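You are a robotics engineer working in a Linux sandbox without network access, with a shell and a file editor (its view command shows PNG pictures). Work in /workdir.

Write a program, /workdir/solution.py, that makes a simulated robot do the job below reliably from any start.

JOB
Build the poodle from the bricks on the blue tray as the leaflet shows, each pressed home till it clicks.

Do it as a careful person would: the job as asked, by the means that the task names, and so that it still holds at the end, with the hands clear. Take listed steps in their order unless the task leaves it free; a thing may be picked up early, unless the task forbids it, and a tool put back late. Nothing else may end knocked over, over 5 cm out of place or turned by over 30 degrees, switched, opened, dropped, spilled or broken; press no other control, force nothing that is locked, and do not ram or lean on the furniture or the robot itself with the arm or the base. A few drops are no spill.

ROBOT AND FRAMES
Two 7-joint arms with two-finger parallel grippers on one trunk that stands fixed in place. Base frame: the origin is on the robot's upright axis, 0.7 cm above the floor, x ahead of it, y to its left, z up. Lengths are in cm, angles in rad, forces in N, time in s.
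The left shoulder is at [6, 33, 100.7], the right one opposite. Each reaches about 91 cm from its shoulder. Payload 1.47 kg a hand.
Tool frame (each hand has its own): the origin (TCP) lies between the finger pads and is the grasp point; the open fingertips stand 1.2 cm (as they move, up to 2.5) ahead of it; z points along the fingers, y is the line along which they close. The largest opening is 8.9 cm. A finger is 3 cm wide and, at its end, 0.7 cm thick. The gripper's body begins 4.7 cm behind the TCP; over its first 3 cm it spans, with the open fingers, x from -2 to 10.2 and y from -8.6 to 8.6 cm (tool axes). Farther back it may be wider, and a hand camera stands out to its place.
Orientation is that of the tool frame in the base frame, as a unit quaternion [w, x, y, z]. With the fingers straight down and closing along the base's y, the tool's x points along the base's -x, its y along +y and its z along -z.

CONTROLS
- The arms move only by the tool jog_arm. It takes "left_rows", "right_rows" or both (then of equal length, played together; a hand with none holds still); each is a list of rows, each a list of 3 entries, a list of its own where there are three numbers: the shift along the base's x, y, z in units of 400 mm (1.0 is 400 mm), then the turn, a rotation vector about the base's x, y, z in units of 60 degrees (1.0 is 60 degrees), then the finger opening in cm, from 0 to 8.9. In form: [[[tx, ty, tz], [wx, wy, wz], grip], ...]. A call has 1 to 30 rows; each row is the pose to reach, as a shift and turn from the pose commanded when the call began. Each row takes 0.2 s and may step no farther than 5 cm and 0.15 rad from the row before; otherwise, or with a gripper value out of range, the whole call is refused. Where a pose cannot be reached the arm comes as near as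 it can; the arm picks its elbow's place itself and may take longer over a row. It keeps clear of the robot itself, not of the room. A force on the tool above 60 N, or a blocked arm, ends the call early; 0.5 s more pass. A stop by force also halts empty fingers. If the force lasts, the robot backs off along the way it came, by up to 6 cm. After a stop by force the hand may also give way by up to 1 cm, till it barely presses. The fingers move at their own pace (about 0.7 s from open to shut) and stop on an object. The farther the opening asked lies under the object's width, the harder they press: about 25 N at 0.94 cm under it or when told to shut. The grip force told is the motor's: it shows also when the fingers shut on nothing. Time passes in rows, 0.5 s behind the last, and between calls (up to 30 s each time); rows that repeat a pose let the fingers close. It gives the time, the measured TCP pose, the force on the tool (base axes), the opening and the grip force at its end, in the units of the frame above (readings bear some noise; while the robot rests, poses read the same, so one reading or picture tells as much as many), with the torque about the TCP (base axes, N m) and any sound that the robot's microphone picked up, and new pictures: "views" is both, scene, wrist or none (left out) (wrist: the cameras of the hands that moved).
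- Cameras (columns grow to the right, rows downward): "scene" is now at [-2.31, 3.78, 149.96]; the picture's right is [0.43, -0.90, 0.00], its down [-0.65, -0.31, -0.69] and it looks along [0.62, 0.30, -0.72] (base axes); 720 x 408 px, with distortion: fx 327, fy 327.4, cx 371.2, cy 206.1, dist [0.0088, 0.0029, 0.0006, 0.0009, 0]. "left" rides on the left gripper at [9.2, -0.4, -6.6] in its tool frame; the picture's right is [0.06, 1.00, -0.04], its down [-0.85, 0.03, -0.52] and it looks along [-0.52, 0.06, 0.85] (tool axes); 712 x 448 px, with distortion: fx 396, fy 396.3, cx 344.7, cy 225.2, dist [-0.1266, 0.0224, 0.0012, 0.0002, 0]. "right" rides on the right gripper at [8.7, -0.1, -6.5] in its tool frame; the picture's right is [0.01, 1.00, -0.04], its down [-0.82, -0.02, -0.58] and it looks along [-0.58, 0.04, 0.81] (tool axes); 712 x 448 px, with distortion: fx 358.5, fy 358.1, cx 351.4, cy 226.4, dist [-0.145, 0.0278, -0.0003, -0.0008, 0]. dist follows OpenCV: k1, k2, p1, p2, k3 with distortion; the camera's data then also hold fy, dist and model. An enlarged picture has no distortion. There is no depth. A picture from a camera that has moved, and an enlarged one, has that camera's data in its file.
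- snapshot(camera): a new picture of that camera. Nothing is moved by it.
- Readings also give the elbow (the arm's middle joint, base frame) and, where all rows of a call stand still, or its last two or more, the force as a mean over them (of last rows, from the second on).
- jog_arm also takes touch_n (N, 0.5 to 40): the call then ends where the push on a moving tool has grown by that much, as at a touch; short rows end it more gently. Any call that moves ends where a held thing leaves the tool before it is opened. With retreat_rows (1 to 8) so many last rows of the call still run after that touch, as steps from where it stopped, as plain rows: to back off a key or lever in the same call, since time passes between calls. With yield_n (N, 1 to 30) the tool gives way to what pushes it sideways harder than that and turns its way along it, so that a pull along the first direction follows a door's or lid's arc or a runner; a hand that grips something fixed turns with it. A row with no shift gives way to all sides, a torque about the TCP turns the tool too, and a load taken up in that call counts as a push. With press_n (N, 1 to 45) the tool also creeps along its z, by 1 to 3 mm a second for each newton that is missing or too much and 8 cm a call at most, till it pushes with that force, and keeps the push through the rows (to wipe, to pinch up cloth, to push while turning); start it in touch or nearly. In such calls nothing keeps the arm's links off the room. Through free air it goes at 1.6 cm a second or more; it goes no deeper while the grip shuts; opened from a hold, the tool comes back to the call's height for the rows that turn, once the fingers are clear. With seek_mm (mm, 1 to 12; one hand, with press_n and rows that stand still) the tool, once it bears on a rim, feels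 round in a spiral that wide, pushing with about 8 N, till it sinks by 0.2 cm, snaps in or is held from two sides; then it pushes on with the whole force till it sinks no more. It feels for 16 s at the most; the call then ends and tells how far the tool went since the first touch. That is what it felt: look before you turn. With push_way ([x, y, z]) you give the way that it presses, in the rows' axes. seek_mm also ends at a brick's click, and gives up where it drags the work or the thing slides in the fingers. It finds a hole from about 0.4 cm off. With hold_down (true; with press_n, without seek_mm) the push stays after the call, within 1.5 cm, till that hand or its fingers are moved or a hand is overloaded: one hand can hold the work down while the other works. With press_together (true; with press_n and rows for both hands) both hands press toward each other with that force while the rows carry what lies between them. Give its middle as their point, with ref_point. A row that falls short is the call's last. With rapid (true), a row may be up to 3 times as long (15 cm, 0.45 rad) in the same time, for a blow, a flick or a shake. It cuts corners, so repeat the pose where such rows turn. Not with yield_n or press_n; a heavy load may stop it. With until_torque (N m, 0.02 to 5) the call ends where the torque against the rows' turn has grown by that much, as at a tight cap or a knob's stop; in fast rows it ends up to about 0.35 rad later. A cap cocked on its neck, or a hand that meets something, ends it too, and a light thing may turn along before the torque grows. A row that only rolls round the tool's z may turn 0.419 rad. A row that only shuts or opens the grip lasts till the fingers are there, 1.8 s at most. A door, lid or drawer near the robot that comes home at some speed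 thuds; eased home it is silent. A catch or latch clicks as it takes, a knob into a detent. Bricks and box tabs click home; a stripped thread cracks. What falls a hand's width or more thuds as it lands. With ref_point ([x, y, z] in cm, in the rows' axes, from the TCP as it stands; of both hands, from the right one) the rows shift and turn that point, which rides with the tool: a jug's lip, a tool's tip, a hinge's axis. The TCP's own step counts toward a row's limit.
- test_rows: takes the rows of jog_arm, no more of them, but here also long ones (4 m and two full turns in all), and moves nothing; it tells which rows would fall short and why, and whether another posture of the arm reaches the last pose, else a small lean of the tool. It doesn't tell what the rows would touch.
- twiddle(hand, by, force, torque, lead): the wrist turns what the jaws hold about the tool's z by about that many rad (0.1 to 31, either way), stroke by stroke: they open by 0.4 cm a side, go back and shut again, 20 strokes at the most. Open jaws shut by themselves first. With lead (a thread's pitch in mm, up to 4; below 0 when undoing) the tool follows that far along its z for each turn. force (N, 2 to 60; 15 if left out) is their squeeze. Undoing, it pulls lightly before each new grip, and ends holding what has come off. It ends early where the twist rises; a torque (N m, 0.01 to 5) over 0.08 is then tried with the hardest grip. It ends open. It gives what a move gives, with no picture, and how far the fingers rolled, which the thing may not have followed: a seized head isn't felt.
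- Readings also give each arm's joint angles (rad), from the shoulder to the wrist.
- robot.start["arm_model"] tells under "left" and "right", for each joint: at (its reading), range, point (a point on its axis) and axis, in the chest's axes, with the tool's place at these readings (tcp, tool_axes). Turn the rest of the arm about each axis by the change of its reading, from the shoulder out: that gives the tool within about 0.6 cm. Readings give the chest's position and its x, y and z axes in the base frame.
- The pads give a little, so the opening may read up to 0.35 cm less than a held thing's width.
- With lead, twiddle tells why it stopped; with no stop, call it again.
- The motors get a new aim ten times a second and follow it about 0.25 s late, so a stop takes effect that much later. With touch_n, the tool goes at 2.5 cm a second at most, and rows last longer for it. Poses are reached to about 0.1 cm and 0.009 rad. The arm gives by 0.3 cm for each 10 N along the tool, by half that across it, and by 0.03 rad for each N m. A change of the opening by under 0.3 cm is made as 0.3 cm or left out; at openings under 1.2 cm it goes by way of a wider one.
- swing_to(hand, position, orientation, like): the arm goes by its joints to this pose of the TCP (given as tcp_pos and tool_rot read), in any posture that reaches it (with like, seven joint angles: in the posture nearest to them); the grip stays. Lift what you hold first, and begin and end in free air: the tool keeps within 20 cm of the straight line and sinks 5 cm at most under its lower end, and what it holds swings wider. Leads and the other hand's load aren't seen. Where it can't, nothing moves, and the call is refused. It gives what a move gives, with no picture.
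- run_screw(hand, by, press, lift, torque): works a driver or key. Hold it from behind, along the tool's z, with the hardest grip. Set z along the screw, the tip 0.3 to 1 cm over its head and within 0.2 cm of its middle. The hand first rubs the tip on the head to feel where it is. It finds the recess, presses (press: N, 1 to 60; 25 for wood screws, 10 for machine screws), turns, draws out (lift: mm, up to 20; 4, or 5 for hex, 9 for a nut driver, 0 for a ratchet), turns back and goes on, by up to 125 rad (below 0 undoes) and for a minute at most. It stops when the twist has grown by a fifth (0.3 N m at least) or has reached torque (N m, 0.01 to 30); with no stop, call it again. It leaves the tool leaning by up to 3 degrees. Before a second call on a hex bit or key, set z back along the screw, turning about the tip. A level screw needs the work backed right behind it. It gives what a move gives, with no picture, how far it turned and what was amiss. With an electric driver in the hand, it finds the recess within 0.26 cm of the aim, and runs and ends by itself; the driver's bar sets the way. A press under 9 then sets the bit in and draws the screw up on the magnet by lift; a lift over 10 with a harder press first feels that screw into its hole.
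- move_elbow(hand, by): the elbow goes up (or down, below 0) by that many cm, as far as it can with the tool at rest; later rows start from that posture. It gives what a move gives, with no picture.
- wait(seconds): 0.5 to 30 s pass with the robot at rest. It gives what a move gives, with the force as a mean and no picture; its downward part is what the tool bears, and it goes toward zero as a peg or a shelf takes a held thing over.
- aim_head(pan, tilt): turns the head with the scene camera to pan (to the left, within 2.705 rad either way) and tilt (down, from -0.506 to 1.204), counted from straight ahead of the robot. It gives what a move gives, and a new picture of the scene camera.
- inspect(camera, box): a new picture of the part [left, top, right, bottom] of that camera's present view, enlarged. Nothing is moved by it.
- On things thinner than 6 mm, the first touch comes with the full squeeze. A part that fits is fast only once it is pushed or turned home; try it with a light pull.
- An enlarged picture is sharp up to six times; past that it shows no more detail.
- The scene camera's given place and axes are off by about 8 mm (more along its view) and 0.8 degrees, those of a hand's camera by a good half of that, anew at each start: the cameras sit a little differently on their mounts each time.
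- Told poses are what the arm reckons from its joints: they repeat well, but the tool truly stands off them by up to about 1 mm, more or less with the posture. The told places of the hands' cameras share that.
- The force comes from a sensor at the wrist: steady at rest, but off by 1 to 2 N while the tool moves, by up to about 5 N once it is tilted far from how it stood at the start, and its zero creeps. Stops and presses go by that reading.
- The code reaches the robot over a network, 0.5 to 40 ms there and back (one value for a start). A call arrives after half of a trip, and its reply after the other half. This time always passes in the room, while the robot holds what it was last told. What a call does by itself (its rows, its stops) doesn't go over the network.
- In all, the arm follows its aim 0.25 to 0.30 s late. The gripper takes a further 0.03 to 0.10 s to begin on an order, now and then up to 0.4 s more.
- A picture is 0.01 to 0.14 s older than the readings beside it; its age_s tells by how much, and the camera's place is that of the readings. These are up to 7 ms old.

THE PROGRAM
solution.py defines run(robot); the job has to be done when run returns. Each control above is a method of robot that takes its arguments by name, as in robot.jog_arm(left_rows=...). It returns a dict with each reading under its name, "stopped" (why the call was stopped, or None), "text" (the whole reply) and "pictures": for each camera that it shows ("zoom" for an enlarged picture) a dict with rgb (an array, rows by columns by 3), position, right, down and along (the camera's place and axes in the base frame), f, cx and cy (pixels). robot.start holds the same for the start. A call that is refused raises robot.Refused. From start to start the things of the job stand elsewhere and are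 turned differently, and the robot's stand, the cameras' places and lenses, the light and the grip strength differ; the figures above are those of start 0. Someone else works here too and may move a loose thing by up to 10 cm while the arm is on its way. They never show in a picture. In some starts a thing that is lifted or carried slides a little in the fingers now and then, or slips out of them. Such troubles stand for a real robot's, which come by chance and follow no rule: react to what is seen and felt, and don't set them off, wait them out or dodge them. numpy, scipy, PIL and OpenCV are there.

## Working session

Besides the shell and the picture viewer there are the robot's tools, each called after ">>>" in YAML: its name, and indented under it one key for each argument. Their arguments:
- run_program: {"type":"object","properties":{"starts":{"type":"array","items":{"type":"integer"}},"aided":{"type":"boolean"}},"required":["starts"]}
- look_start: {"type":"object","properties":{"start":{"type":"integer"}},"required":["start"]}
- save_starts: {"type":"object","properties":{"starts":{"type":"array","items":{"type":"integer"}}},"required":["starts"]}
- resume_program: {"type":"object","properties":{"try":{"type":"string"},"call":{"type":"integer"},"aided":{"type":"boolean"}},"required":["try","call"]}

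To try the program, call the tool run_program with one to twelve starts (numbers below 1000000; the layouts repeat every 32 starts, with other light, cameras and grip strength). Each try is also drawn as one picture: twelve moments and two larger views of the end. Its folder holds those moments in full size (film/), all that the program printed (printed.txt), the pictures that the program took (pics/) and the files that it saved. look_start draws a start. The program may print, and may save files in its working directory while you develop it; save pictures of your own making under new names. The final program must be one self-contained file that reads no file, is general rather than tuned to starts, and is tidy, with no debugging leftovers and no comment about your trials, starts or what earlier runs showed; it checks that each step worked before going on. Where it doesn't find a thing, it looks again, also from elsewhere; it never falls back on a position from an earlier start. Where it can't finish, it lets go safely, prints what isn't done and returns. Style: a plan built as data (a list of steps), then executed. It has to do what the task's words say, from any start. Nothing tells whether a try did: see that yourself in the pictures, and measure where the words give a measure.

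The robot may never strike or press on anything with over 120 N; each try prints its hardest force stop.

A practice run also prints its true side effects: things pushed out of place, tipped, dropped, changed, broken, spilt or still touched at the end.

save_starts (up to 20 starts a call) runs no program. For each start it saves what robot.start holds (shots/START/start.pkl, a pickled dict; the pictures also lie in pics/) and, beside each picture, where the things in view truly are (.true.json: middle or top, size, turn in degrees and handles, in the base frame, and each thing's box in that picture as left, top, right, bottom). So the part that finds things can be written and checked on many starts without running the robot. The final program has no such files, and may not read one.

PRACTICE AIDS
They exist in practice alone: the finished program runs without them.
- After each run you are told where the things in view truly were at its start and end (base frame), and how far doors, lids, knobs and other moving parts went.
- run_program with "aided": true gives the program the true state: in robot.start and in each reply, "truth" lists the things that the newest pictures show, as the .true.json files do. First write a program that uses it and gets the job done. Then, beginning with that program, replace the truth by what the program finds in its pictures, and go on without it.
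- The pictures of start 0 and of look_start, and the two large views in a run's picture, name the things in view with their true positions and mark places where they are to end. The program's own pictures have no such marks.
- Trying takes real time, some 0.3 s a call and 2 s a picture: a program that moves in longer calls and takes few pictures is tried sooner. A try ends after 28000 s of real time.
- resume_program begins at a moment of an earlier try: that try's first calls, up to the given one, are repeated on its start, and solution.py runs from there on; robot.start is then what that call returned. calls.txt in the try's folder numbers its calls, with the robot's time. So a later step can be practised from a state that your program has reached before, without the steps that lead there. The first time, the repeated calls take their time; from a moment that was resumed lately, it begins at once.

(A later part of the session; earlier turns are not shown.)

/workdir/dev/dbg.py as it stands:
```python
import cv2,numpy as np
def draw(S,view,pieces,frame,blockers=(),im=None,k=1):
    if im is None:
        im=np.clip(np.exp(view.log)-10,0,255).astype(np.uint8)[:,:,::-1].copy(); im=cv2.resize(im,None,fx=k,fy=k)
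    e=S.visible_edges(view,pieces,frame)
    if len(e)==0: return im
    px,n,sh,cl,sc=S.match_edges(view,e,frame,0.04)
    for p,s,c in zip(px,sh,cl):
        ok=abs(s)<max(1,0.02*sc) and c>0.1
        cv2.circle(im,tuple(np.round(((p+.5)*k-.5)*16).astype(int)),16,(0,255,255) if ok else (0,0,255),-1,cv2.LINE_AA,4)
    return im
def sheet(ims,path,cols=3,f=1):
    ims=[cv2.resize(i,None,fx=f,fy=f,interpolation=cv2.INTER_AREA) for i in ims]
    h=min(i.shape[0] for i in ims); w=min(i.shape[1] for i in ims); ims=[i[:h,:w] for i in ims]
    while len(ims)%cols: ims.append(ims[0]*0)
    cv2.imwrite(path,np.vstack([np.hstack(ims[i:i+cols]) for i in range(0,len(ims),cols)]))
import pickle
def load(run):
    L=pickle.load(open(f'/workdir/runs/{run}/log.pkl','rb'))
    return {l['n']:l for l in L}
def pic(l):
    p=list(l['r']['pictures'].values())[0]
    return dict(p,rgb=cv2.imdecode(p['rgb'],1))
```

>>> run_program:
  starts: [100,102,104,106,107,108,109,110,111,112,113,114]
  aided: true

```text
start 100: the program ran to its end; ended at 789 s after 533 calls; force stops 0; side effects: none; picture: runs/019_start100/film.png
truly, at the start (base frame, cm): white round brick middle [61.7, 48.0, 91.8], turned -156.0 degrees; white round brick middle [57.7, 9.6, 91.8], turned 7.0 degrees; pink two-by-two brick middle [71.8, 17.3, 91.8], turned -93.0 degrees; pink two-by-two brick middle [64.6, 13.0, 91.8], turned 81.0 degrees; pink two-by-six brick middle [71.8, 26.0, 91.8], turned -33.0 degrees; white two-by-three brick middle [71.8, 48.5, 91.8], turned 99.0 degrees; white round brick middle [55.4, 49.8, 91.8], turned 49.0 degrees; teal two-by-two building plate middle [69.9, 10.7, 91.2], turned -137.0 degrees; pink two-by-three brick middle [69.5, 39.9, 91.8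], turned -55.0 degrees; black one-by-two building tile middle [49.7, 48.2, 90.9], turned 96.0 degrees; white round brick middle [47.9, 11.7, 91.8], turned -94.0 degrees; red ring middle [68.8, -9.4, 100.6], turned -137.0 degrees; orange ring middle [68.8, -9.4, 98.6], turned -137.0 degrees; yellow ring middle [68.8, -9.4, 96.6], turned -137.0 degrees; green ring middle [68.8, -9.4, 94.5], turned -137.0 degrees; green base plate middle [53.4, 27.3, 91.2], turned -91.0 degrees
truly, at the end (base frame, cm): white round brick middle [52.8, 31.9, 98.2], turned -2.0 degrees; white round brick middle [52.8, 31.9, 92.4], turned -2.0 degrees; pink two-by-two brick middle [52.8, 31.9, 94.4], turned -92.0 degrees; pink two-by-two brick middle [52.5, 25.5, 94.4], turned 87.0 degrees; pink two-by-six brick middle [52.7, 28.7, 96.3], turned -92.0 degrees; white two-by-three brick middle [52.6, 26.3, 98.2], turned -93.0 degrees; white round brick middle [52.5, 25.5, 102.7], turned 178.0 degrees; teal two-by-two building plate middle [52.5, 25.5, 99.5], turned -2.0 degrees; pink two-by-three brick middle [52.5, 24.7, 100.8], turned 88.0 degrees; black one-by-two building tile middle [52.4, 23.1, 101.8], turned 178.0 degrees; white round brick middle [52.5, 25.5, 92.4], turned -2.0 degrees; green base plate middle [52.6, 27.1, 91.2], turned -92.0 degrees; blue play tray middle [61.4, 27.3, 90.8], turned -91.0 degrees; red ring middle [68.8, -9.4, 100.6], turned -137.0 degrees
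truly, parts that move: top drawer slides from 0 (shut) to 400 (open) mm: 0 at the start, 0 to 0 on the way, 0 at the end
collar: injected drop
head: injected drop
nose: injected drop
All pieces are pressed home.

start 102: the program ran to its end; ended at 1140 s after 817 calls; force stops 0; side effects: none; picture: runs/019_start102/film.png
truly, at the start (base frame, cm): white round brick middle [51.0, 38.8, 91.3], turned 16.0 degrees; white round brick middle [45.9, 2.6, 91.3], turned 172.0 degrees; pink two-by-two brick middle [56.9, 7.1, 91.3], turned -87.0 degrees; pink two-by-two brick middle [51.7, 5.3, 91.3], turned -147.0 degrees; pink two-by-six brick middle [57.8, 20.0, 91.3], turned -75.0 degrees; white two-by-three brick middle [62.0, 27.1, 91.3], turned -60.0 degrees; white round brick middle [46.3, 37.4, 91.3], turned 63.0 degrees; teal two-by-two building plate middle [58.0, -1.6, 90.6], turned 13.0 degrees; pink two-by-three brick middle [60.9, 35.8, 91.3], turned -8.0 degrees; black one-by-two building tile middle [37.8, 40.1, 90.4], turned -91.0 degrees; white round brick middle [37.3, 3.1, 91.3], turned -167.0 degrees; red ring middle [50.8, -24.0, 100.5], turned -88.0 degrees; green base plate middle [41.8, 18.7, 90.6], turned -92.0 degrees; orange ring middle [50.8, -24.0, 98.4], turned -88.0 degrees; yellow ring middle [50.8, -24.0, 96.3], turned -88.0 degrees; blue play tray middle [49.9, 18.6, 90.3], turned -92.0 degrees
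truly, at the end (base frame, cm): white round brick middle [41.1, 23.7, 97.7], turned 89.0 degrees; white round brick middle [41.1, 23.7, 91.9], turned 179.0 degrees; pink two-by-two brick middle [41.0, 17.3, 93.8], turned -91.0 degrees; pink two-by-two brick middle [41.1, 23.7, 93.8], turned -91.0 degrees; pink two-by-six brick middle [41.0, 20.5, 95.8], turned -91.0 degrees; white two-by-three brick middle [41.0, 18.1, 97.7], turned -91.0 degrees; white round brick middle [40.9, 17.3, 102.2], turned -1.0 degrees; teal two-by-two building plate middle [41.0, 17.3, 99.0], turned -1.0 degrees; pink two-by-three brick middle [40.9, 16.5, 100.3], turned -91.0 degrees; black one-by-two building tile middle [40.9, 17.2, 103.7], turned 174.0 degrees; white round brick middle [41.0, 17.3, 91.9], turned 179.0 degrees; red ring middle [50.8, -24.0, 100.5], turned -88.0 degrees; orange ring middle [50.8, -24.0, 98.4], turned -88.0 degrees; yellow ring middle [50.8, -24.0, 96.3], turned -88.0 degrees; green ring middle [50.8, -24.0, 94.2], turned -88.0 degrees; green base plate middle [41.0, 18.9, 90.6], turned -91.0 degrees
truly, parts that move: top drawer slides from 0 (shut) to 400 (open) mm: 42.8 at the start, 42.8 to 42.8 on the way, 42.8 at the end
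chest: injected drop
collar: injected drop
nose: injected drop
nose: no black 1x2 tile is to be seen on the tray
nose: no black 1x2 tile is to be seen on the tray
nose: no black 1x2 tile is to be seen on the tray
nose: no black 1x2 tile is to be seen on the tray
nose: no black 1x2 tile is to be seen on the tray
nose: no black 1x2 tile is to be seen on the tray
nose: no black 1x2 tile is to be seen on the tray
Giving up: nose failed 8 times.
Not done: nose.

start 104: the program ran to its end; ended at 692 s after 470 calls; force stops 0; side effects: none; picture: runs/019_start104/film.png
truly, at the start (base frame, cm): white round brick middle [65.0, 32.0, 91.6], turned -9.0 degrees; white round brick middle [50.6, -6.5, 91.6], turned -74.0 degrees; pink two-by-two brick middle [64.1, -4.4, 91.6], turned 137.0 degrees; pink two-by-two brick middle [58.1, -4.5, 91.6], turned 52.0 degrees; pink two-by-six brick middle [65.1, 8.3, 91.6], turned -112.0 degrees; white two-by-three brick middle [71.6, 28.5, 91.6], turned 128.0 degrees; white round brick middle [56.0, 31.5, 91.6], turned -150.0 degrees; teal two-by-two building plate middle [63.2, -11.4, 90.9], turned 105.0 degrees; pink two-by-three brick middle [68.8, 19.5, 91.6], turned -168.0 degrees; black one-by-two building tile middle [49.5, 32.6, 90.7], turned 94.0 degrees; white round brick middle [43.0, -4.0, 91.6], turned 57.0 degrees; toy box middle [56.0, -75.7, 104.8], turned -103.0 degrees; red ring middle [51.7, -29.2, 100.8], turned -56.0 degrees; orange ring middle [51.7, -29.2, 98.7], turned -56.0 degrees; yellow ring middle [51.7, -29.2, 96.6], turned -56.0 degrees; green ring middle [51.7, -29.2, 94.5], turned -56.0 degrees
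truly, at the end (base frame, cm): white round brick middle [48.7, 8.9, 102.5], turned 167.0 degrees; white round brick middle [48.7, 8.9, 92.2], turned -103.0 degrees; pink two-by-two brick middle [48.7, 8.9, 94.1], turned 77.0 degrees; pink two-by-two brick middle [50.2, 15.2, 94.1], turned 77.0 degrees; pink two-by-six brick middle [49.4, 12.1, 96.0], turned -103.0 degrees; white two-by-three brick middle [48.9, 9.7, 98.0], turned -103.0 degrees; white round brick middle [50.2, 15.2, 98.0], turned -13.0 degrees; teal two-by-two building plate middle [48.7, 8.9, 99.2], turned 167.0 degrees; pink two-by-three brick middle [48.5, 8.2, 100.5], turned -103.0 degrees; black one-by-two building tile middle [48.2, 6.6, 101.6], turned -13.0 degrees; white round brick middle [50.2, 15.2, 92.2], turned 77.0 degrees; toy box middle [56.0, -75.7, 104.8], turned -103.0 degrees; red ring middle [51.7, -29.2, 100.8], turned -56.0 degrees; orange ring middle [51.7, -29.2, 98.7], turned -56.0 degrees; yellow ring middle [51.7, -29.2, 96.6], turned -56.0 degrees; green base plate middle [49.1, 10.5, 90.9], turned -103.0 degrees
truly, parts that move: top drawer slides from 0 (shut) to 400 (open) mm: 0 at the start, 0 to 0 on the way, 0 at the end
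tail: injected drop
collar: injected drop
nose: injected drop
All pieces are pressed home.

start 106: the program ran to its end; ended at 1040 s after 760 calls; force stops 0; side effects: poodle is still touched; poodle was dropped, not set down; picture: runs/019_start106/film.png
truly, at the start (base frame, cm): white round brick middle [48.3, 42.1, 91.1], turned -121.0 degrees; white round brick middle [44.4, 3.6, 91.1], turned -60.0 degrees; pink two-by-two brick middle [56.7, 11.4, 91.1], turned 65.0 degrees; pink two-by-two brick middle [50.0, 6.1, 91.1], turned -79.0 degrees; pink two-by-six brick middle [57.5, 23.8, 91.1], turned -33.0 degrees; white two-by-three brick middle [55.4, 31.4, 91.1], turned -88.0 degrees; white round brick middle [42.3, 43.1, 91.1], turned -133.0 degrees; teal two-by-two building plate middle [58.4, 0.6, 90.5], turned 17.0 degrees; pink two-by-three brick middle [54.9, 39.9, 91.1], turned 35.0 degrees; black one-by-two building tile middle [33.7, 40.2, 90.3], turned -68.0 degrees; white round brick middle [34.8, 2.5, 91.1], turned -37.0 degrees; green base plate middle [39.3, 19.9, 90.5], turned -88.0 degrees; blue play tray middle [47.3, 20.4, 90.2], turned -88.0 degrees; red ring middle [53.0, -14.5, 100.5], turned -126.0 degrees; orange ring middle [53.0, -14.5, 98.4], turned -126.0 degrees; yellow ring middle [53.0, -14.5, 96.2], turned -126.0 degrees
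truly, at the end (base frame, cm): white round brick middle [38.5, 18.8, 91.8], turned 3.0 degrees; white round brick middle [38.1, 25.2, 91.8], turned -87.0 degrees; pink two-by-two brick middle [38.5, 18.8, 93.7], turned 93.0 degrees; pink two-by-two brick middle [38.1, 25.2, 93.7], turned -87.0 degrees; pink two-by-six brick middle [38.3, 22.0, 95.6], turned -87.0 degrees; white two-by-three brick middle [38.4, 19.6, 97.5], turned -87.0 degrees; white round brick middle [38.4, 18.8, 102.0], turned 3.0 degrees; teal two-by-two building plate middle [38.4, 18.8, 98.8], turned 3.0 degrees; pink two-by-three brick middle [38.5, 18.0, 100.1], turned 93.0 degrees; white round brick middle [38.1, 25.2, 97.6], turned 3.0 degrees; green base plate middle [38.4, 20.4, 90.5], turned -87.0 degrees; red ring middle [53.0, -14.5, 100.5], turned -126.0 degrees; orange ring middle [53.0, -14.5, 98.4], turned -126.0 degrees; yellow ring middle [53.0, -14.5, 96.2], turned -126.0 degrees; blue play tray middle [47.3, 20.4, 90.2], turned -88.0 degrees; green ring middle [53.0, -14.5, 94.1], turned -126.0 degrees
truly, parts that move: top drawer slides from 0 (shut) to 400 (open) mm: 63.7 at the start, 63.7 to 63.7 on the way, 63.7 at the end
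tail: injected drop
collar: injected drop
nose: injected drop
nose: no black 1x2 tile is to be seen on the tray
nose: no black 1x2 tile is to be seen on the tray
nose: no black 1x2 tile is to be seen on the tray
nose: no black 1x2 tile is to be seen on the tray
nose: no black 1x2 tile is to be seen on the tray
nose: no black 1x2 tile is to be seen on the tray
nose: no black 1x2 tile is to be seen on the tray
Giving up: nose failed 8 times.
Not done: nose.

start 107: the program ran to its end; ended at 921 s after 665 calls; force stops 0; side effects: poodle was dropped, not set down; picture: runs/019_start107/film.png
truly, at the start (base frame, cm): white round brick middle [58.5, 44.7, 90.6], turned -50.0 degrees; white round brick middle [44.5, 6.0, 90.6], turned 124.0 degrees; pink two-by-two brick middle [59.0, 13.2, 90.6], turned -166.0 degrees; pink two-by-two brick middle [53.4, 9.2, 90.6], turned -126.0 degrees; pink two-by-six brick middle [61.9, 20.4, 90.6], turned -9.0 degrees; white two-by-three brick middle [65.4, 33.5, 90.6], turned -179.0 degrees; white round brick middle [52.7, 43.5, 90.6], turned 101.0 degrees; teal two-by-two building plate middle [57.1, 4.6, 90.0], turned -18.0 degrees; pink two-by-three brick middle [64.9, 39.6, 90.6], turned 104.0 degrees; black one-by-two building tile middle [42.8, 45.1, 89.8], turned 106.0 degrees; white round brick middle [38.7, 8.4, 90.6], turned -164.0 degrees; toy box middle [56.5, -62.2, 104.3], turned -99.0 degrees; red ring middle [42.7, -13.9, 100.0], turned -54.0 degrees; orange ring middle [42.7, -13.9, 97.8], turned -54.0 degrees; yellow ring middle [42.7, -13.9, 95.7], turned -54.0 degrees; green ring middle [42.7, -13.9, 93.5], turned -54.0 degrees
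truly, at the end (base frame, cm): white round brick middle [42.7, 22.6, 101.5], turned 82.0 degrees; white round brick middle [42.7, 22.6, 91.2], turned 82.0 degrees; pink two-by-two brick middle [43.6, 28.9, 93.2], turned 172.0 degrees; pink two-by-two brick middle [42.7, 22.6, 93.2], turned -98.0 degrees; pink two-by-six brick middle [43.2, 25.8, 95.1], turned 82.0 degrees; white two-by-three brick middle [42.8, 23.4, 97.0], turned -98.0 degrees; white round brick middle [43.6, 28.9, 97.0], turned 172.0 degrees; teal two-by-two building plate middle [42.7, 22.6, 98.3], turned -8.0 degrees; pink two-by-three brick middle [42.6, 21.8, 99.6], turned -98.0 degrees; black one-by-two building tile middle [41.8, 17.2, 91.3], turned -8.0 degrees; white round brick middle [43.6, 28.9, 91.2], turned 172.0 degrees; toy box middle [56.5, -62.2, 104.3], turned -99.0 degrees; green base plate middle [42.9, 24.2, 90.0], turned -98.0 degrees; red ring middle [42.7, -13.9, 100.0], turned -54.0 degrees; orange ring middle [42.7, -13.9, 97.8], turned -54.0 degrees; yellow ring middle [42.7, -13.9, 95.7], turned -54.0 degrees
truly, parts that move: top drawer slides from 0 (shut) to 400 (open) mm: 0 at the start, 0 to 0 on the way, 0 at the end
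chest: injected drop
chest: the white 2x3 brick is no longer where it was
collar: injected drop
nose: injected drop
nose: the black 1x2 tile is no longer where it was
nose: the black 1x2 tile is no longer where it was
nose: the black 1x2 tile is no longer where it was
nose: the black 1x2 tile is no longer where it was
nose: the piece is not on its seat
nose: no black 1x2 tile is to be seen on the tray
nose: no black 1x2 tile is to be seen on the tray
Giving up: nose failed 8 times.
Not done: nose.

start 108: the program ran to its end; ended at 906 s after 630 calls; force stops 0; side effects: none; picture: runs/019_start108/film.png
truly, at the start (base frame, cm): white round brick middle [65.3, 42.0, 90.7], turned -57.0 degrees; white round brick middle [53.2, 3.1, 90.7], turned -79.0 degrees; pink two-by-two brick middle [67.8, 8.0, 90.7], turned -53.0 degrees; pink two-by-two brick middle [62.0, 1.5, 90.7], turned 43.0 degrees; pink two-by-six brick middle [69.6, 17.5, 90.7], turned -17.0 degrees; white two-by-three brick middle [74.3, 29.8, 90.7], turned 58.0 degrees; white round brick middle [60.5, 39.7, 90.7], turned 99.0 degrees; teal two-by-two building plate middle [69.7, 3.2, 90.1], turned -149.0 degrees; pink two-by-three brick middle [72.6, 38.1, 90.7], turned -120.0 degrees; black one-by-two building tile middle [51.8, 41.4, 89.9], turned -85.0 degrees; white round brick middle [45.6, 5.3, 90.7], turned -80.0 degrees; green base plate middle [53.7, 20.4, 90.1], turned -98.0 degrees; red ring middle [60.2, -14.8, 99.5], turned -49.0 degrees; blue play tray middle [61.7, 19.5, 89.7], turned -98.0 degrees; orange ring middle [60.2, -14.8, 97.5], turned -49.0 degrees; yellow ring middle [60.2, -14.8, 95.5], turned -49.0 degrees
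truly, at the end (base frame, cm): white round brick middle [54.3, 24.9, 97.1], turned 82.0 degrees; white round brick middle [53.4, 18.6, 91.4], turned -8.0 degrees; pink two-by-two brick middle [53.4, 18.6, 93.3], turned -98.0 degrees; pink two-by-two brick middle [54.3, 24.9, 93.3], turned 82.0 degrees; pink two-by-six brick middle [53.9, 21.8, 95.2], turned 82.0 degrees; white two-by-three brick middle [53.5, 19.4, 97.1], turned 82.0 degrees; white round brick middle [54.3, 24.9, 91.4], turned 172.0 degrees; teal two-by-two building plate middle [53.4, 18.6, 98.4], turned 82.0 degrees; pink two-by-three brick middle [53.3, 17.8, 99.7], turned -98.0 degrees; black one-by-two building tile middle [53.1, 16.2, 100.8], turned 172.0 degrees; white round brick middle [53.4, 18.6, 101.6], turned -8.0 degrees; green base plate middle [53.7, 20.2, 90.1], turned -98.0 degrees; blue play tray middle [61.8, 19.5, 89.7], turned -98.0 degrees; red ring middle [60.2, -14.8, 99.5], turned -49.0 degrees; orange ring middle [60.2, -14.8, 97.5], turned -49.0 degrees; yellow ring middle [60.2, -14.8, 95.5], turned -49.0 degrees
truly, parts that move: top drawer slides from 0 (shut) to 400 (open) mm: 0 at the start, 0 to 0 on the way, 0 at the end
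hind paw: the white round brick is no longer where it was
chest: injected drop
collar: injected drop
collar: no teal 2x2 plate is to be seen on the tray
collar: no teal 2x2 plate is to be seen on the tray
nose: injected drop
All pieces are pressed home.

start 109: the program ran to its end; ended at 1040 s after 712 calls; force stops 0; side effects: none; picture: runs/019_start109/film.png
truly, at the start (base frame, cm): white round brick middle [50.3, 52.9, 92.1], turned 87.0 degrees; white round brick middle [45.2, 13.0, 92.1], turned 66.0 degrees; pink two-by-two brick middle [57.7, 21.2, 92.1], turned -38.0 degrees; pink two-by-two brick middle [55.5, 12.9, 92.1], turned -94.0 degrees; pink two-by-six brick middle [59.5, 32.2, 92.1], turned 5.0 degrees; white two-by-three brick middle [58.7, 39.8, 92.1], turned -77.0 degrees; white round brick middle [42.4, 51.3, 92.1], turned -3.0 degrees; teal two-by-two building plate middle [61.4, 16.4, 91.5], turned -164.0 degrees; pink two-by-three brick middle [56.1, 50.6, 92.1], turned -166.0 degrees; black one-by-two building tile middle [35.1, 49.9, 91.3], turned 92.0 degrees; white round brick middle [38.4, 11.9, 92.1], turned -39.0 degrees; red ring middle [48.4, -7.7, 101.5], turned -121.0 degrees; orange ring middle [48.4, -7.7, 99.4], turned -121.0 degrees; yellow ring middle [48.4, -7.7, 97.2], turned -121.0 degrees; green ring middle [48.4, -7.7, 95.1], turned -121.0 degrees; blue ring middle [48.4, -7.7, 92.9], turned -121.0 degrees
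truly, at the end (base frame, cm): white round brick middle [41.8, 28.1, 103.1], turned 5.0 degrees; white round brick middle [41.3, 34.7, 92.8], turned 94.0 degrees; pink two-by-two brick middle [41.8, 28.3, 94.7], turned 5.0 degrees; pink two-by-two brick middle [41.3, 34.7, 94.7], turned -85.0 degrees; pink two-by-six brick middle [41.6, 31.5, 96.6], turned 95.0 degrees; white two-by-three brick middle [41.8, 29.1, 98.6], turned -85.0 degrees; white round brick middle [41.8, 28.3, 92.8], turned -175.0 degrees; teal two-by-two building plate middle [41.8, 28.3, 99.9], turned -175.0 degrees; pink two-by-three brick middle [41.9, 27.4, 101.1], turned -85.0 degrees; black one-by-two building tile middle [42.0, 25.7, 102.5], turned -172.0 degrees; white round brick middle [41.3, 34.7, 98.6], turned 5.0 degrees; green base plate middle [41.7, 29.9, 91.5], turned -86.0 degrees; blue play tray middle [49.6, 30.0, 91.2], turned -84.0 degrees; red ring middle [48.4, -7.7, 101.5], turned -121.0 degrees; orange ring middle [48.4, -7.7, 99.4], turned -121.0 degrees; yellow ring middle [48.4, -7.7, 97.2], turned -121.0 degrees
truly, parts that move: top drawer slides from 0 (shut) to 400 (open) mm: 0 at the start, 0 to 0 on the way, 0 at the end
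collar: injected drop
topknot: injected drop
nose: injected drop
nose: the piece does not go home
nose: stopped in row 8 (left hand): the force on the tool changed by as much as was asked; the commanded pose now lies on the row's line, as far along as the tool got
nose: the piece does not go home
nose: the black 1x2 tile clings to the model
nose: the piece does not go home
nose: the black 1x2 tile clings to the model
nose: the piece does not go home
Giving up: nose failed 8 times.
Not done: nose.

start 110: the program ran to its end; ended at 820 s after 555 calls; force stops 0; side effects: none; picture: runs/019_start110/film.png
truly, at the start (base frame, cm): white round brick middle [63.5, 32.0, 92.0], turned -68.0 degrees; white round brick middle [47.1, -2.1, 92.0], turned 52.0 degrees; pink two-by-two brick middle [61.9, -0.7, 92.0], turned -170.0 degrees; pink two-by-two brick middle [54.8, -1.1, 92.0], turned -82.0 degrees; pink two-by-six brick middle [63.5, 10.2, 92.0], turned 92.0 degrees; white two-by-three brick middle [66.8, 19.6, 92.0], turned 178.0 degrees; white round brick middle [58.3, 31.7, 92.0], turned 7.0 degrees; teal two-by-two building plate middle [59.2, -5.8, 91.3], turned -141.0 degrees; pink two-by-three brick middle [69.6, 30.0, 92.0], turned -115.0 degrees; black one-by-two building tile middle [49.5, 36.3, 91.1], turned -125.0 degrees; white round brick middle [39.7, 0.0, 92.0], turned -97.0 degrees; green base plate middle [48.6, 14.7, 91.3], turned -105.0 degrees; red ring middle [45.8, -26.9, 100.6], turned -114.0 degrees; orange ring middle [45.8, -26.9, 98.6], turned -114.0 degrees; yellow ring middle [45.8, -26.9, 96.6], turned -114.0 degrees; green ring middle [45.8, -26.9, 94.6], turned -114.0 degrees
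truly, at the end (base frame, cm): white round brick middle [63.5, 32.0, 92.0], turned -68.0 degrees; white round brick middle [48.2, 19.7, 92.6], turned 73.0 degrees; pink two-by-two brick middle [46.3, 13.6, 94.5], turned 163.0 degrees; pink two-by-two brick middle [48.2, 19.7, 94.5], turned -107.0 degrees; pink two-by-six brick middle [47.3, 16.6, 96.4], turned 73.0 degrees; white two-by-three brick middle [46.6, 14.3, 98.4], turned -107.0 degrees; white round brick middle [46.3, 13.6, 92.6], turned 73.0 degrees; teal two-by-two building plate middle [67.0, 13.0, 92.4], turned -150.0 degrees; pink two-by-three brick middle [69.6, 30.0, 92.0], turned -115.0 degrees; black one-by-two building tile middle [49.5, 36.3, 91.1], turned -125.0 degrees; white round brick middle [48.2, 19.7, 98.4], turned -17.0 degrees; red ring middle [45.8, -26.9, 100.6], turned -114.0 degrees; orange ring middle [45.8, -26.9, 98.6], turned -114.0 degrees; yellow ring middle [45.8, -26.9, 96.6], turned -114.0 degrees; green ring middle [45.8, -26.9, 94.6], turned -114.0 degrees; blue ring middle [45.8, -26.9, 92.6], turned -114.0 degrees
truly, parts that move: top drawer slides from 0 (shut) to 400 (open) mm: 0 at the start, 0 to 0 on the way, 0 at the end
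collar: injected drop
collar: no teal 2x2 plate is to be seen on the tray
collar: the teal 2x2 plate clings to the model
collar: the piece is not on its seat
collar: the teal 2x2 plate clings to the model
collar: the piece is not on its seat
collar: the fingers did not close on the piece
collar: the fingers did not close on the piece
Giving up: collar failed 8 times.
Not done: collar, head, topknot, nose.

start 111: the program ran to its end; ended at 1079 s after 744 calls; force stops 0; side effects: none; picture: runs/019_start111/film.png
truly, at the start (base frame, cm): white round brick middle [53.2, 51.9, 90.7], turned 99.0 degrees; white round brick middle [51.4, 11.3, 90.7], turned 73.0 degrees; pink two-by-two brick middle [66.2, 20.4, 90.7], turned 161.0 degrees; pink two-by-two brick middle [58.4, 14.4, 90.7], turned 136.0 degrees; pink two-by-six brick middle [64.8, 28.4, 90.7], turned -50.0 degrees; white two-by-three brick middle [61.4, 40.5, 90.7], turned -65.0 degrees; white round brick middle [45.2, 48.2, 90.7], turned -138.0 degrees; teal two-by-two building plate middle [65.6, 14.6, 90.0], turned -112.0 degrees; pink two-by-three brick middle [62.3, 48.9, 90.7], turned -94.0 degrees; black one-by-two building tile middle [38.4, 46.9, 89.8], turned -87.0 degrees; white round brick middle [45.2, 9.9, 90.7], turned -14.0 degrees; green base plate middle [46.8, 27.3, 90.0], turned -80.0 degrees; blue play tray middle [54.7, 29.0, 89.7], turned -80.0 degrees; red ring middle [57.9, -5.8, 99.7], turned -25.0 degrees
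truly, at the end (base frame, cm): white round brick middle [45.1, 25.6, 101.6], turned -81.0 degrees; white round brick middle [44.1, 32.0, 91.3], turned 99.0 degrees; pink two-by-two brick middle [44.1, 32.0, 93.2], turned -171.0 degrees; pink two-by-two brick middle [45.1, 25.7, 93.2], turned 99.0 degrees; pink two-by-six brick middle [44.6, 28.8, 95.2], turned -81.0 degrees; white two-by-three brick middle [45.0, 26.4, 97.1], turned -81.0 degrees; white round brick middle [44.0, 32.0, 97.1], turned 9.0 degrees; teal two-by-two building plate middle [45.1, 25.7, 98.4], turned 9.0 degrees; pink two-by-three brick middle [45.2, 24.9, 99.6], turned 99.0 degrees; black one-by-two building tile middle [45.6, 23.1, 101.1], turned 10.0 degrees; white round brick middle [45.1, 25.7, 91.3], turned 99.0 degrees; green base plate middle [44.8, 27.2, 90.0], turned -81.0 degrees; blue play tray middle [54.8, 29.0, 89.7], turned -80.0 degrees; red ring middle [57.9, -5.8, 99.7], turned -25.0 degrees; orange ring middle [57.9, -5.8, 97.6], turned -25.0 degrees
truly, parts that move: top drawer slides from 0 (shut) to 400 (open) mm: 0 at the start, 0 to 0 on the way, 0 at the end
collar: injected drop
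head: injected drop
nose: injected drop
nose: the piece does not sit in the fingers as it should
nose: the piece does not go home
nose: the black 1x2 tile clings to the model
nose: the piece does not go home
nose: the black 1x2 tile clings to the model
nose: the piece does not go home
nose: the black 1x2 tile clings to the model
Giving up: nose failed 8 times.
Not done: nose.

start 112: the program ran to its end; ended at 501 s after 380 calls; force stops 0; side effects: none; picture: runs/019_start112/film.png
truly, at the start (base frame, cm): white round brick middle [41.0, 60.7, 90.9], turned 179.0 degrees; white round brick middle [44.1, 19.8, 90.9], turned -69.0 degrees; pink two-by-two brick middle [54.6, 31.1, 90.9], turned 145.0 degrees; pink two-by-two brick middle [52.3, 25.3, 90.9], turned -7.0 degrees; pink two-by-six brick middle [52.3, 40.2, 90.9], turned -28.0 degrees; white two-by-three brick middle [50.0, 50.9, 90.9], turned -136.0 degrees; white round brick middle [38.1, 55.8, 90.9], turned 117.0 degrees; teal two-by-two building plate middle [59.5, 22.1, 90.3], turned 59.0 degrees; pink two-by-three brick middle [48.8, 59.7, 90.9], turned -18.0 degrees; black one-by-two building tile middle [27.7, 56.2, 90.1], turned -85.0 degrees; white round brick middle [36.3, 17.7, 90.9], turned 88.0 degrees; red ring middle [52.5, 5.3, 100.1], turned -80.0 degrees; orange ring middle [52.5, 5.3, 98.0], turned -80.0 degrees; yellow ring middle [52.5, 5.3, 95.9], turned -80.0 degrees; green ring middle [52.5, 5.3, 93.8], turned -80.0 degrees; green base plate middle [37.3, 36.7, 90.3], turned -77.0 degrees
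truly, at the end (base frame, cm): white round brick middle [36.9, 35.4, 101.8], turned -76.0 degrees; white round brick middle [35.4, 41.6, 91.5], turned -77.0 degrees; pink two-by-two brick middle [36.9, 35.4, 93.5], turned 103.0 degrees; pink two-by-two brick middle [35.4, 41.6, 93.5], turned 13.0 degrees; pink two-by-six brick middle [36.1, 38.5, 95.4], turned -77.0 degrees; white two-by-three brick middle [36.7, 36.2, 97.3], turned 103.0 degrees; white round brick middle [36.9, 35.4, 91.5], turned -167.0 degrees; teal two-by-two building plate middle [36.9, 35.4, 98.6], turned 13.0 degrees; pink two-by-three brick middle [37.1, 34.6, 99.9], turned 104.0 degrees; black one-by-two building tile middle [37.4, 33.1, 101.0], turned -167.0 degrees; white round brick middle [35.4, 41.6, 97.3], turned -167.0 degrees; green base plate middle [36.5, 37.0, 90.3], turned -77.0 degrees; blue play tray middle [45.1, 38.7, 89.9], turned -77.0 degrees; red ring middle [52.5, 5.3, 100.1], turned -80.0 degrees; orange ring middle [52.5, 5.3, 98.0], turned -80.0 degrees
truly, parts that move: top drawer slides from 0 (shut) to 400 (open) mm: 0 at the start, 0 to 0 on the way, 0 at the end
chest: injected drop
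collar: injected drop
nose: injected drop
All pieces are pressed home.

start 113: the program ran to its end; ended at 1136 s after 806 calls; force stops 0; side effects: poodle was dropped, not set down; picture: runs/019_start113/film.png
truly, at the start (base frame, cm): white round brick middle [62.6, 30.8, 91.7], turned -11.0 degrees; white round brick middle [51.6, -5.0, 91.7], turned 59.0 degrees; pink two-by-two brick middle [65.1, 0.2, 91.7], turned 124.0 degrees; pink two-by-two brick middle [57.9, -1.4, 91.7], turned -175.0 degrees; pink two-by-six brick middle [67.6, 7.9, 91.7], turned 30.0 degrees; white two-by-three brick middle [73.3, 29.9, 91.7], turned 37.0 degrees; white round brick middle [57.3, 30.9, 91.7], turned 98.0 degrees; teal two-by-two building plate middle [64.2, -8.6, 91.1], turned -33.0 degrees; pink two-by-three brick middle [68.9, 21.0, 91.7], turned -134.0 degrees; black one-by-two building tile middle [50.5, 34.6, 90.9], turned -83.0 degrees; white round brick middle [42.4, -2.0, 91.7], turned -98.0 degrees; red ring middle [52.4, -21.5, 100.6], turned -96.0 degrees; orange ring middle [52.4, -21.5, 98.6], turned -96.0 degrees; yellow ring middle [52.4, -21.5, 96.5], turned -97.0 degrees; green ring middle [52.4, -21.5, 94.5], turned -97.0 degrees; blue ring middle [52.4, -21.5, 92.4], turned -97.0 degrees
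truly, at the end (base frame, cm): white round brick middle [49.3, 11.9, 102.6], turned 170.0 degrees; white round brick middle [50.4, 18.2, 92.4], turned 80.0 degrees; pink two-by-two brick middle [49.3, 11.9, 94.3], turned 80.0 degrees; pink two-by-two brick middle [50.4, 18.2, 94.3], turned 170.0 degrees; pink two-by-six brick middle [49.9, 15.1, 96.2], turned 80.0 degrees; white two-by-three brick middle [49.5, 12.7, 98.1], turned 80.0 degrees; white round brick middle [49.3, 11.9, 92.4], turned 170.0 degrees; teal two-by-two building plate middle [49.3, 11.9, 99.4], turned -10.0 degrees; pink two-by-three brick middle [49.2, 11.2, 100.7], turned -100.0 degrees; black one-by-two building tile middle [49.5, 22.1, 91.4], turned -12.0 degrees; white round brick middle [50.4, 18.2, 98.2], turned -10.0 degrees; red ring middle [52.4, -21.5, 100.6], turned -96.0 degrees; orange ring middle [52.4, -21.5, 98.6], turned -96.0 degrees; yellow ring middle [52.4, -21.5, 96.5], turned -97.0 degrees; green base plate middle [49.6, 13.5, 91.1], turned -100.0 degrees; green ring middle [52.4, -21.5, 94.5], turned -97.0 degrees
truly, parts that move: top drawer slides from 0 (shut) to 400 (open) mm: 77.7 at the start, 77.7 to 77.7 on the way, 77.7 at the end
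collar: injected drop
topknot: injected drop
nose: injected drop
nose: no black 1x2 tile is to be seen on the tray
nose: no black 1x2 tile is to be seen on the tray
nose: no black 1x2 tile is to be seen on the tray
nose: no black 1x2 tile is to be seen on the tray
nose: no black 1x2 tile is to be seen on the tray
nose: no black 1x2 tile is to be seen on the tray
nose: no black 1x2 tile is to be seen on the tray
Giving up: nose failed 8 times.
Not done: nose.

start 114: the program ran to its end; ended at 942 s after 660 calls; force stops 0; side effects: poodle was dropped, not set down; picture: runs/019_start114/film.png
truly, at the start (base frame, cm): white round brick middle [57.1, 35.7, 92.5], turned 70.0 degrees; white round brick middle [45.9, -2.3, 92.5], turned 71.0 degrees; pink two-by-two brick middle [61.4, 6.4, 92.5], turned 173.0 degrees; pink two-by-two brick middle [53.9, 1.8, 92.5], turned 39.0 degrees; pink two-by-six brick middle [59.5, 14.7, 92.5], turned -1.0 degrees; white two-by-three brick middle [62.7, 32.2, 92.5], turned -153.0 degrees; white round brick middle [48.5, 38.3, 92.5], turned 80.0 degrees; teal two-by-two building plate middle [61.9, -0.9, 91.9], turned 67.0 degrees; pink two-by-three brick middle [60.9, 25.1, 92.5], turned 1.0 degrees; black one-by-two building tile middle [40.6, 36.0, 91.7], turned -65.0 degrees; white round brick middle [37.2, -1.6, 92.5], turned -168.0 degrees; red ring middle [47.7, -25.8, 101.6], turned -116.0 degrees; orange ring middle [47.7, -25.8, 99.5], turned -116.0 degrees; yellow ring middle [47.7, -25.8, 97.4], turned -116.0 degrees; green ring middle [47.5, -25.7, 95.3], turned -117.0 degrees; blue ring middle [47.5, -25.7, 93.3], turned -117.0 degrees
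truly, at the end (base frame, cm): white round brick middle [43.5, 13.8, 93.2], turned -2.0 degrees; white round brick middle [43.8, 20.2, 93.2], turned 88.0 degrees; pink two-by-two brick middle [43.8, 20.2, 95.1], turned 178.0 degrees; pink two-by-two brick middle [43.5, 13.8, 95.1], turned -2.0 degrees; pink two-by-six brick middle [43.7, 17.0, 97.0], turned 88.0 degrees; white two-by-three brick middle [43.6, 14.6, 98.9], turned -92.0 degrees; white round brick middle [43.8, 20.2, 98.9], turned -92.0 degrees; teal two-by-two building plate middle [43.5, 13.8, 100.2], turned 88.0 degrees; pink two-by-three brick middle [43.5, 13.0, 101.5], turned 88.0 degrees; black one-by-two building tile middle [43.3, 34.2, 92.1], turned -56.0 degrees; white round brick middle [43.5, 13.8, 103.4], turned -92.0 degrees; red ring middle [47.7, -25.8, 101.6], turned -116.0 degrees; orange ring middle [47.7, -25.8, 99.5], turned -116.0 degrees; yellow ring middle [47.7, -25.8, 97.4], turned -116.0 degrees; green ring middle [47.5, -25.7, 95.3], turned -117.0 degrees; green base plate middle [43.6, 15.4, 91.9], turned -92.0 degrees
truly, parts that move: top drawer slides from 0 (shut) to 400 (open) mm: 0 at the start, 0 to 0 on the way, 0 at the end
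collar: injected drop
collar: the fingers did not close on the piece
head: injected drop
nose: injected drop
nose: the black 1x2 tile is no longer where it was
nose: the black 1x2 tile is no longer where it was
nose: the black 1x2 tile is no longer where it was
nose: the black 1x2 tile is no longer where it was
nose: no black 1x2 tile is to be seen on the tray
nose: the black 1x2 tile is no longer where it was
nose: the black 1x2 tile is no longer where it was
Giving up: nose failed 8 times.
Not done: nose.
```

```bash
cd /workdir; python3 - <<'E'
import cv2,numpy as np,re,glob
ims=[]
for r in sorted(glob.glob('runs/019_*')):
    L=open(r+'/trace.txt').read().split('\n')
    i=[k for k,l in enumerate(L) if 'LEAFLET' in l][0]
    n=int(L[i-1].split()[0])
    im=cv2.imread(f'{r}/pics/{n:03d}_zoom.png'); 
    ims.append(cv2.resize(im,(600,int(600*im.shape[0]/im.shape[1]))))
h=max(i.shape[0] for i in ims)
ims=[np.pad(i,((0,h-i.shape[0]),(0,0),(0,0))) for i in ims]
cv2.imwrite('dev/b.png',np.vstack([np.hstack(ims[k:k+3]) for k in range(0,12,3)]))
E
```

```text
[ WARN:0@0.008] global loadsave.cpp:275 findDecoder imread_('runs/019_start100/pics/025_zoom.png'): can't open/read file: check file path/integrity
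Traceback (most recent call last):
  File "<stdin>", line 8, in <module>
AttributeError: 'NoneType' object has no attribute 'shape'
```

View /workdir/dev/b.png

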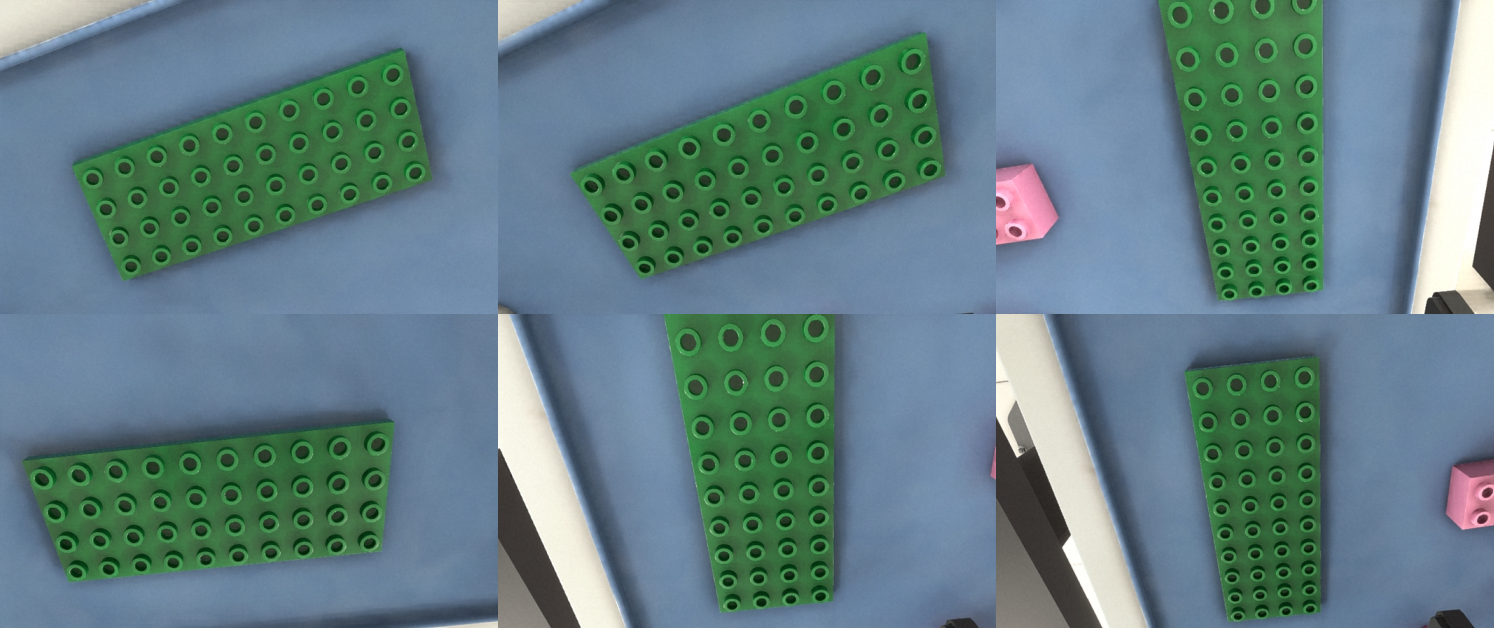

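```bash
cd /workdir; cat dev/show.py; python3 - <<'E'
import cv2,numpy as np,re,glob,pickle
ims=[]
for r in sorted(glob.glob('runs/019_*')):
    L=open(r+'/trace.txt').read().split('\n')
    i=[k for k,l in enumerate(L) if 'LEAFLET' in l][0]
    n=int(L[i-1].split()[0])
    e=[e for e in pickle.load(open(r+'/log.pkl','rb')) if e['n']==n][0]
    im=cv2.imdecode(e['r']['pictures']['zoom']['rgb'],1)[...,::-1]
    ims.append(cv2.resize(im,(600,int(600*im.shape[0]/im.shape[1]))))
h=max(i.shape[0] for i in ims)
ims=[np.pad(i,((0,h-i.shape[0]),(0,0),(0,0))) for i in ims]
cv2.imwrite('dev/b.png',np.vstack([np.hstack(ims[k:k+3]) for k in range(0,12,3)]))
E
```

```text
import sys; sys.path.insert(0,'/workdir/dev')
from dbg import *
M=load(sys.argv[1]); ns=[n for n in M if M[n]['r']['pictures']]
sel=[ns[int(a)] if a.startswith('-') else int(a) for a in sys.argv[2:]]
print(sel); sheet([pic(M[n])['rgb'][:,:,::-1] for n in sel],'/workdir/dev/b.png',min(3,len(sel)) if len(sel)!=4 else 2,0.7 if len(sel)>2 else 1)
```

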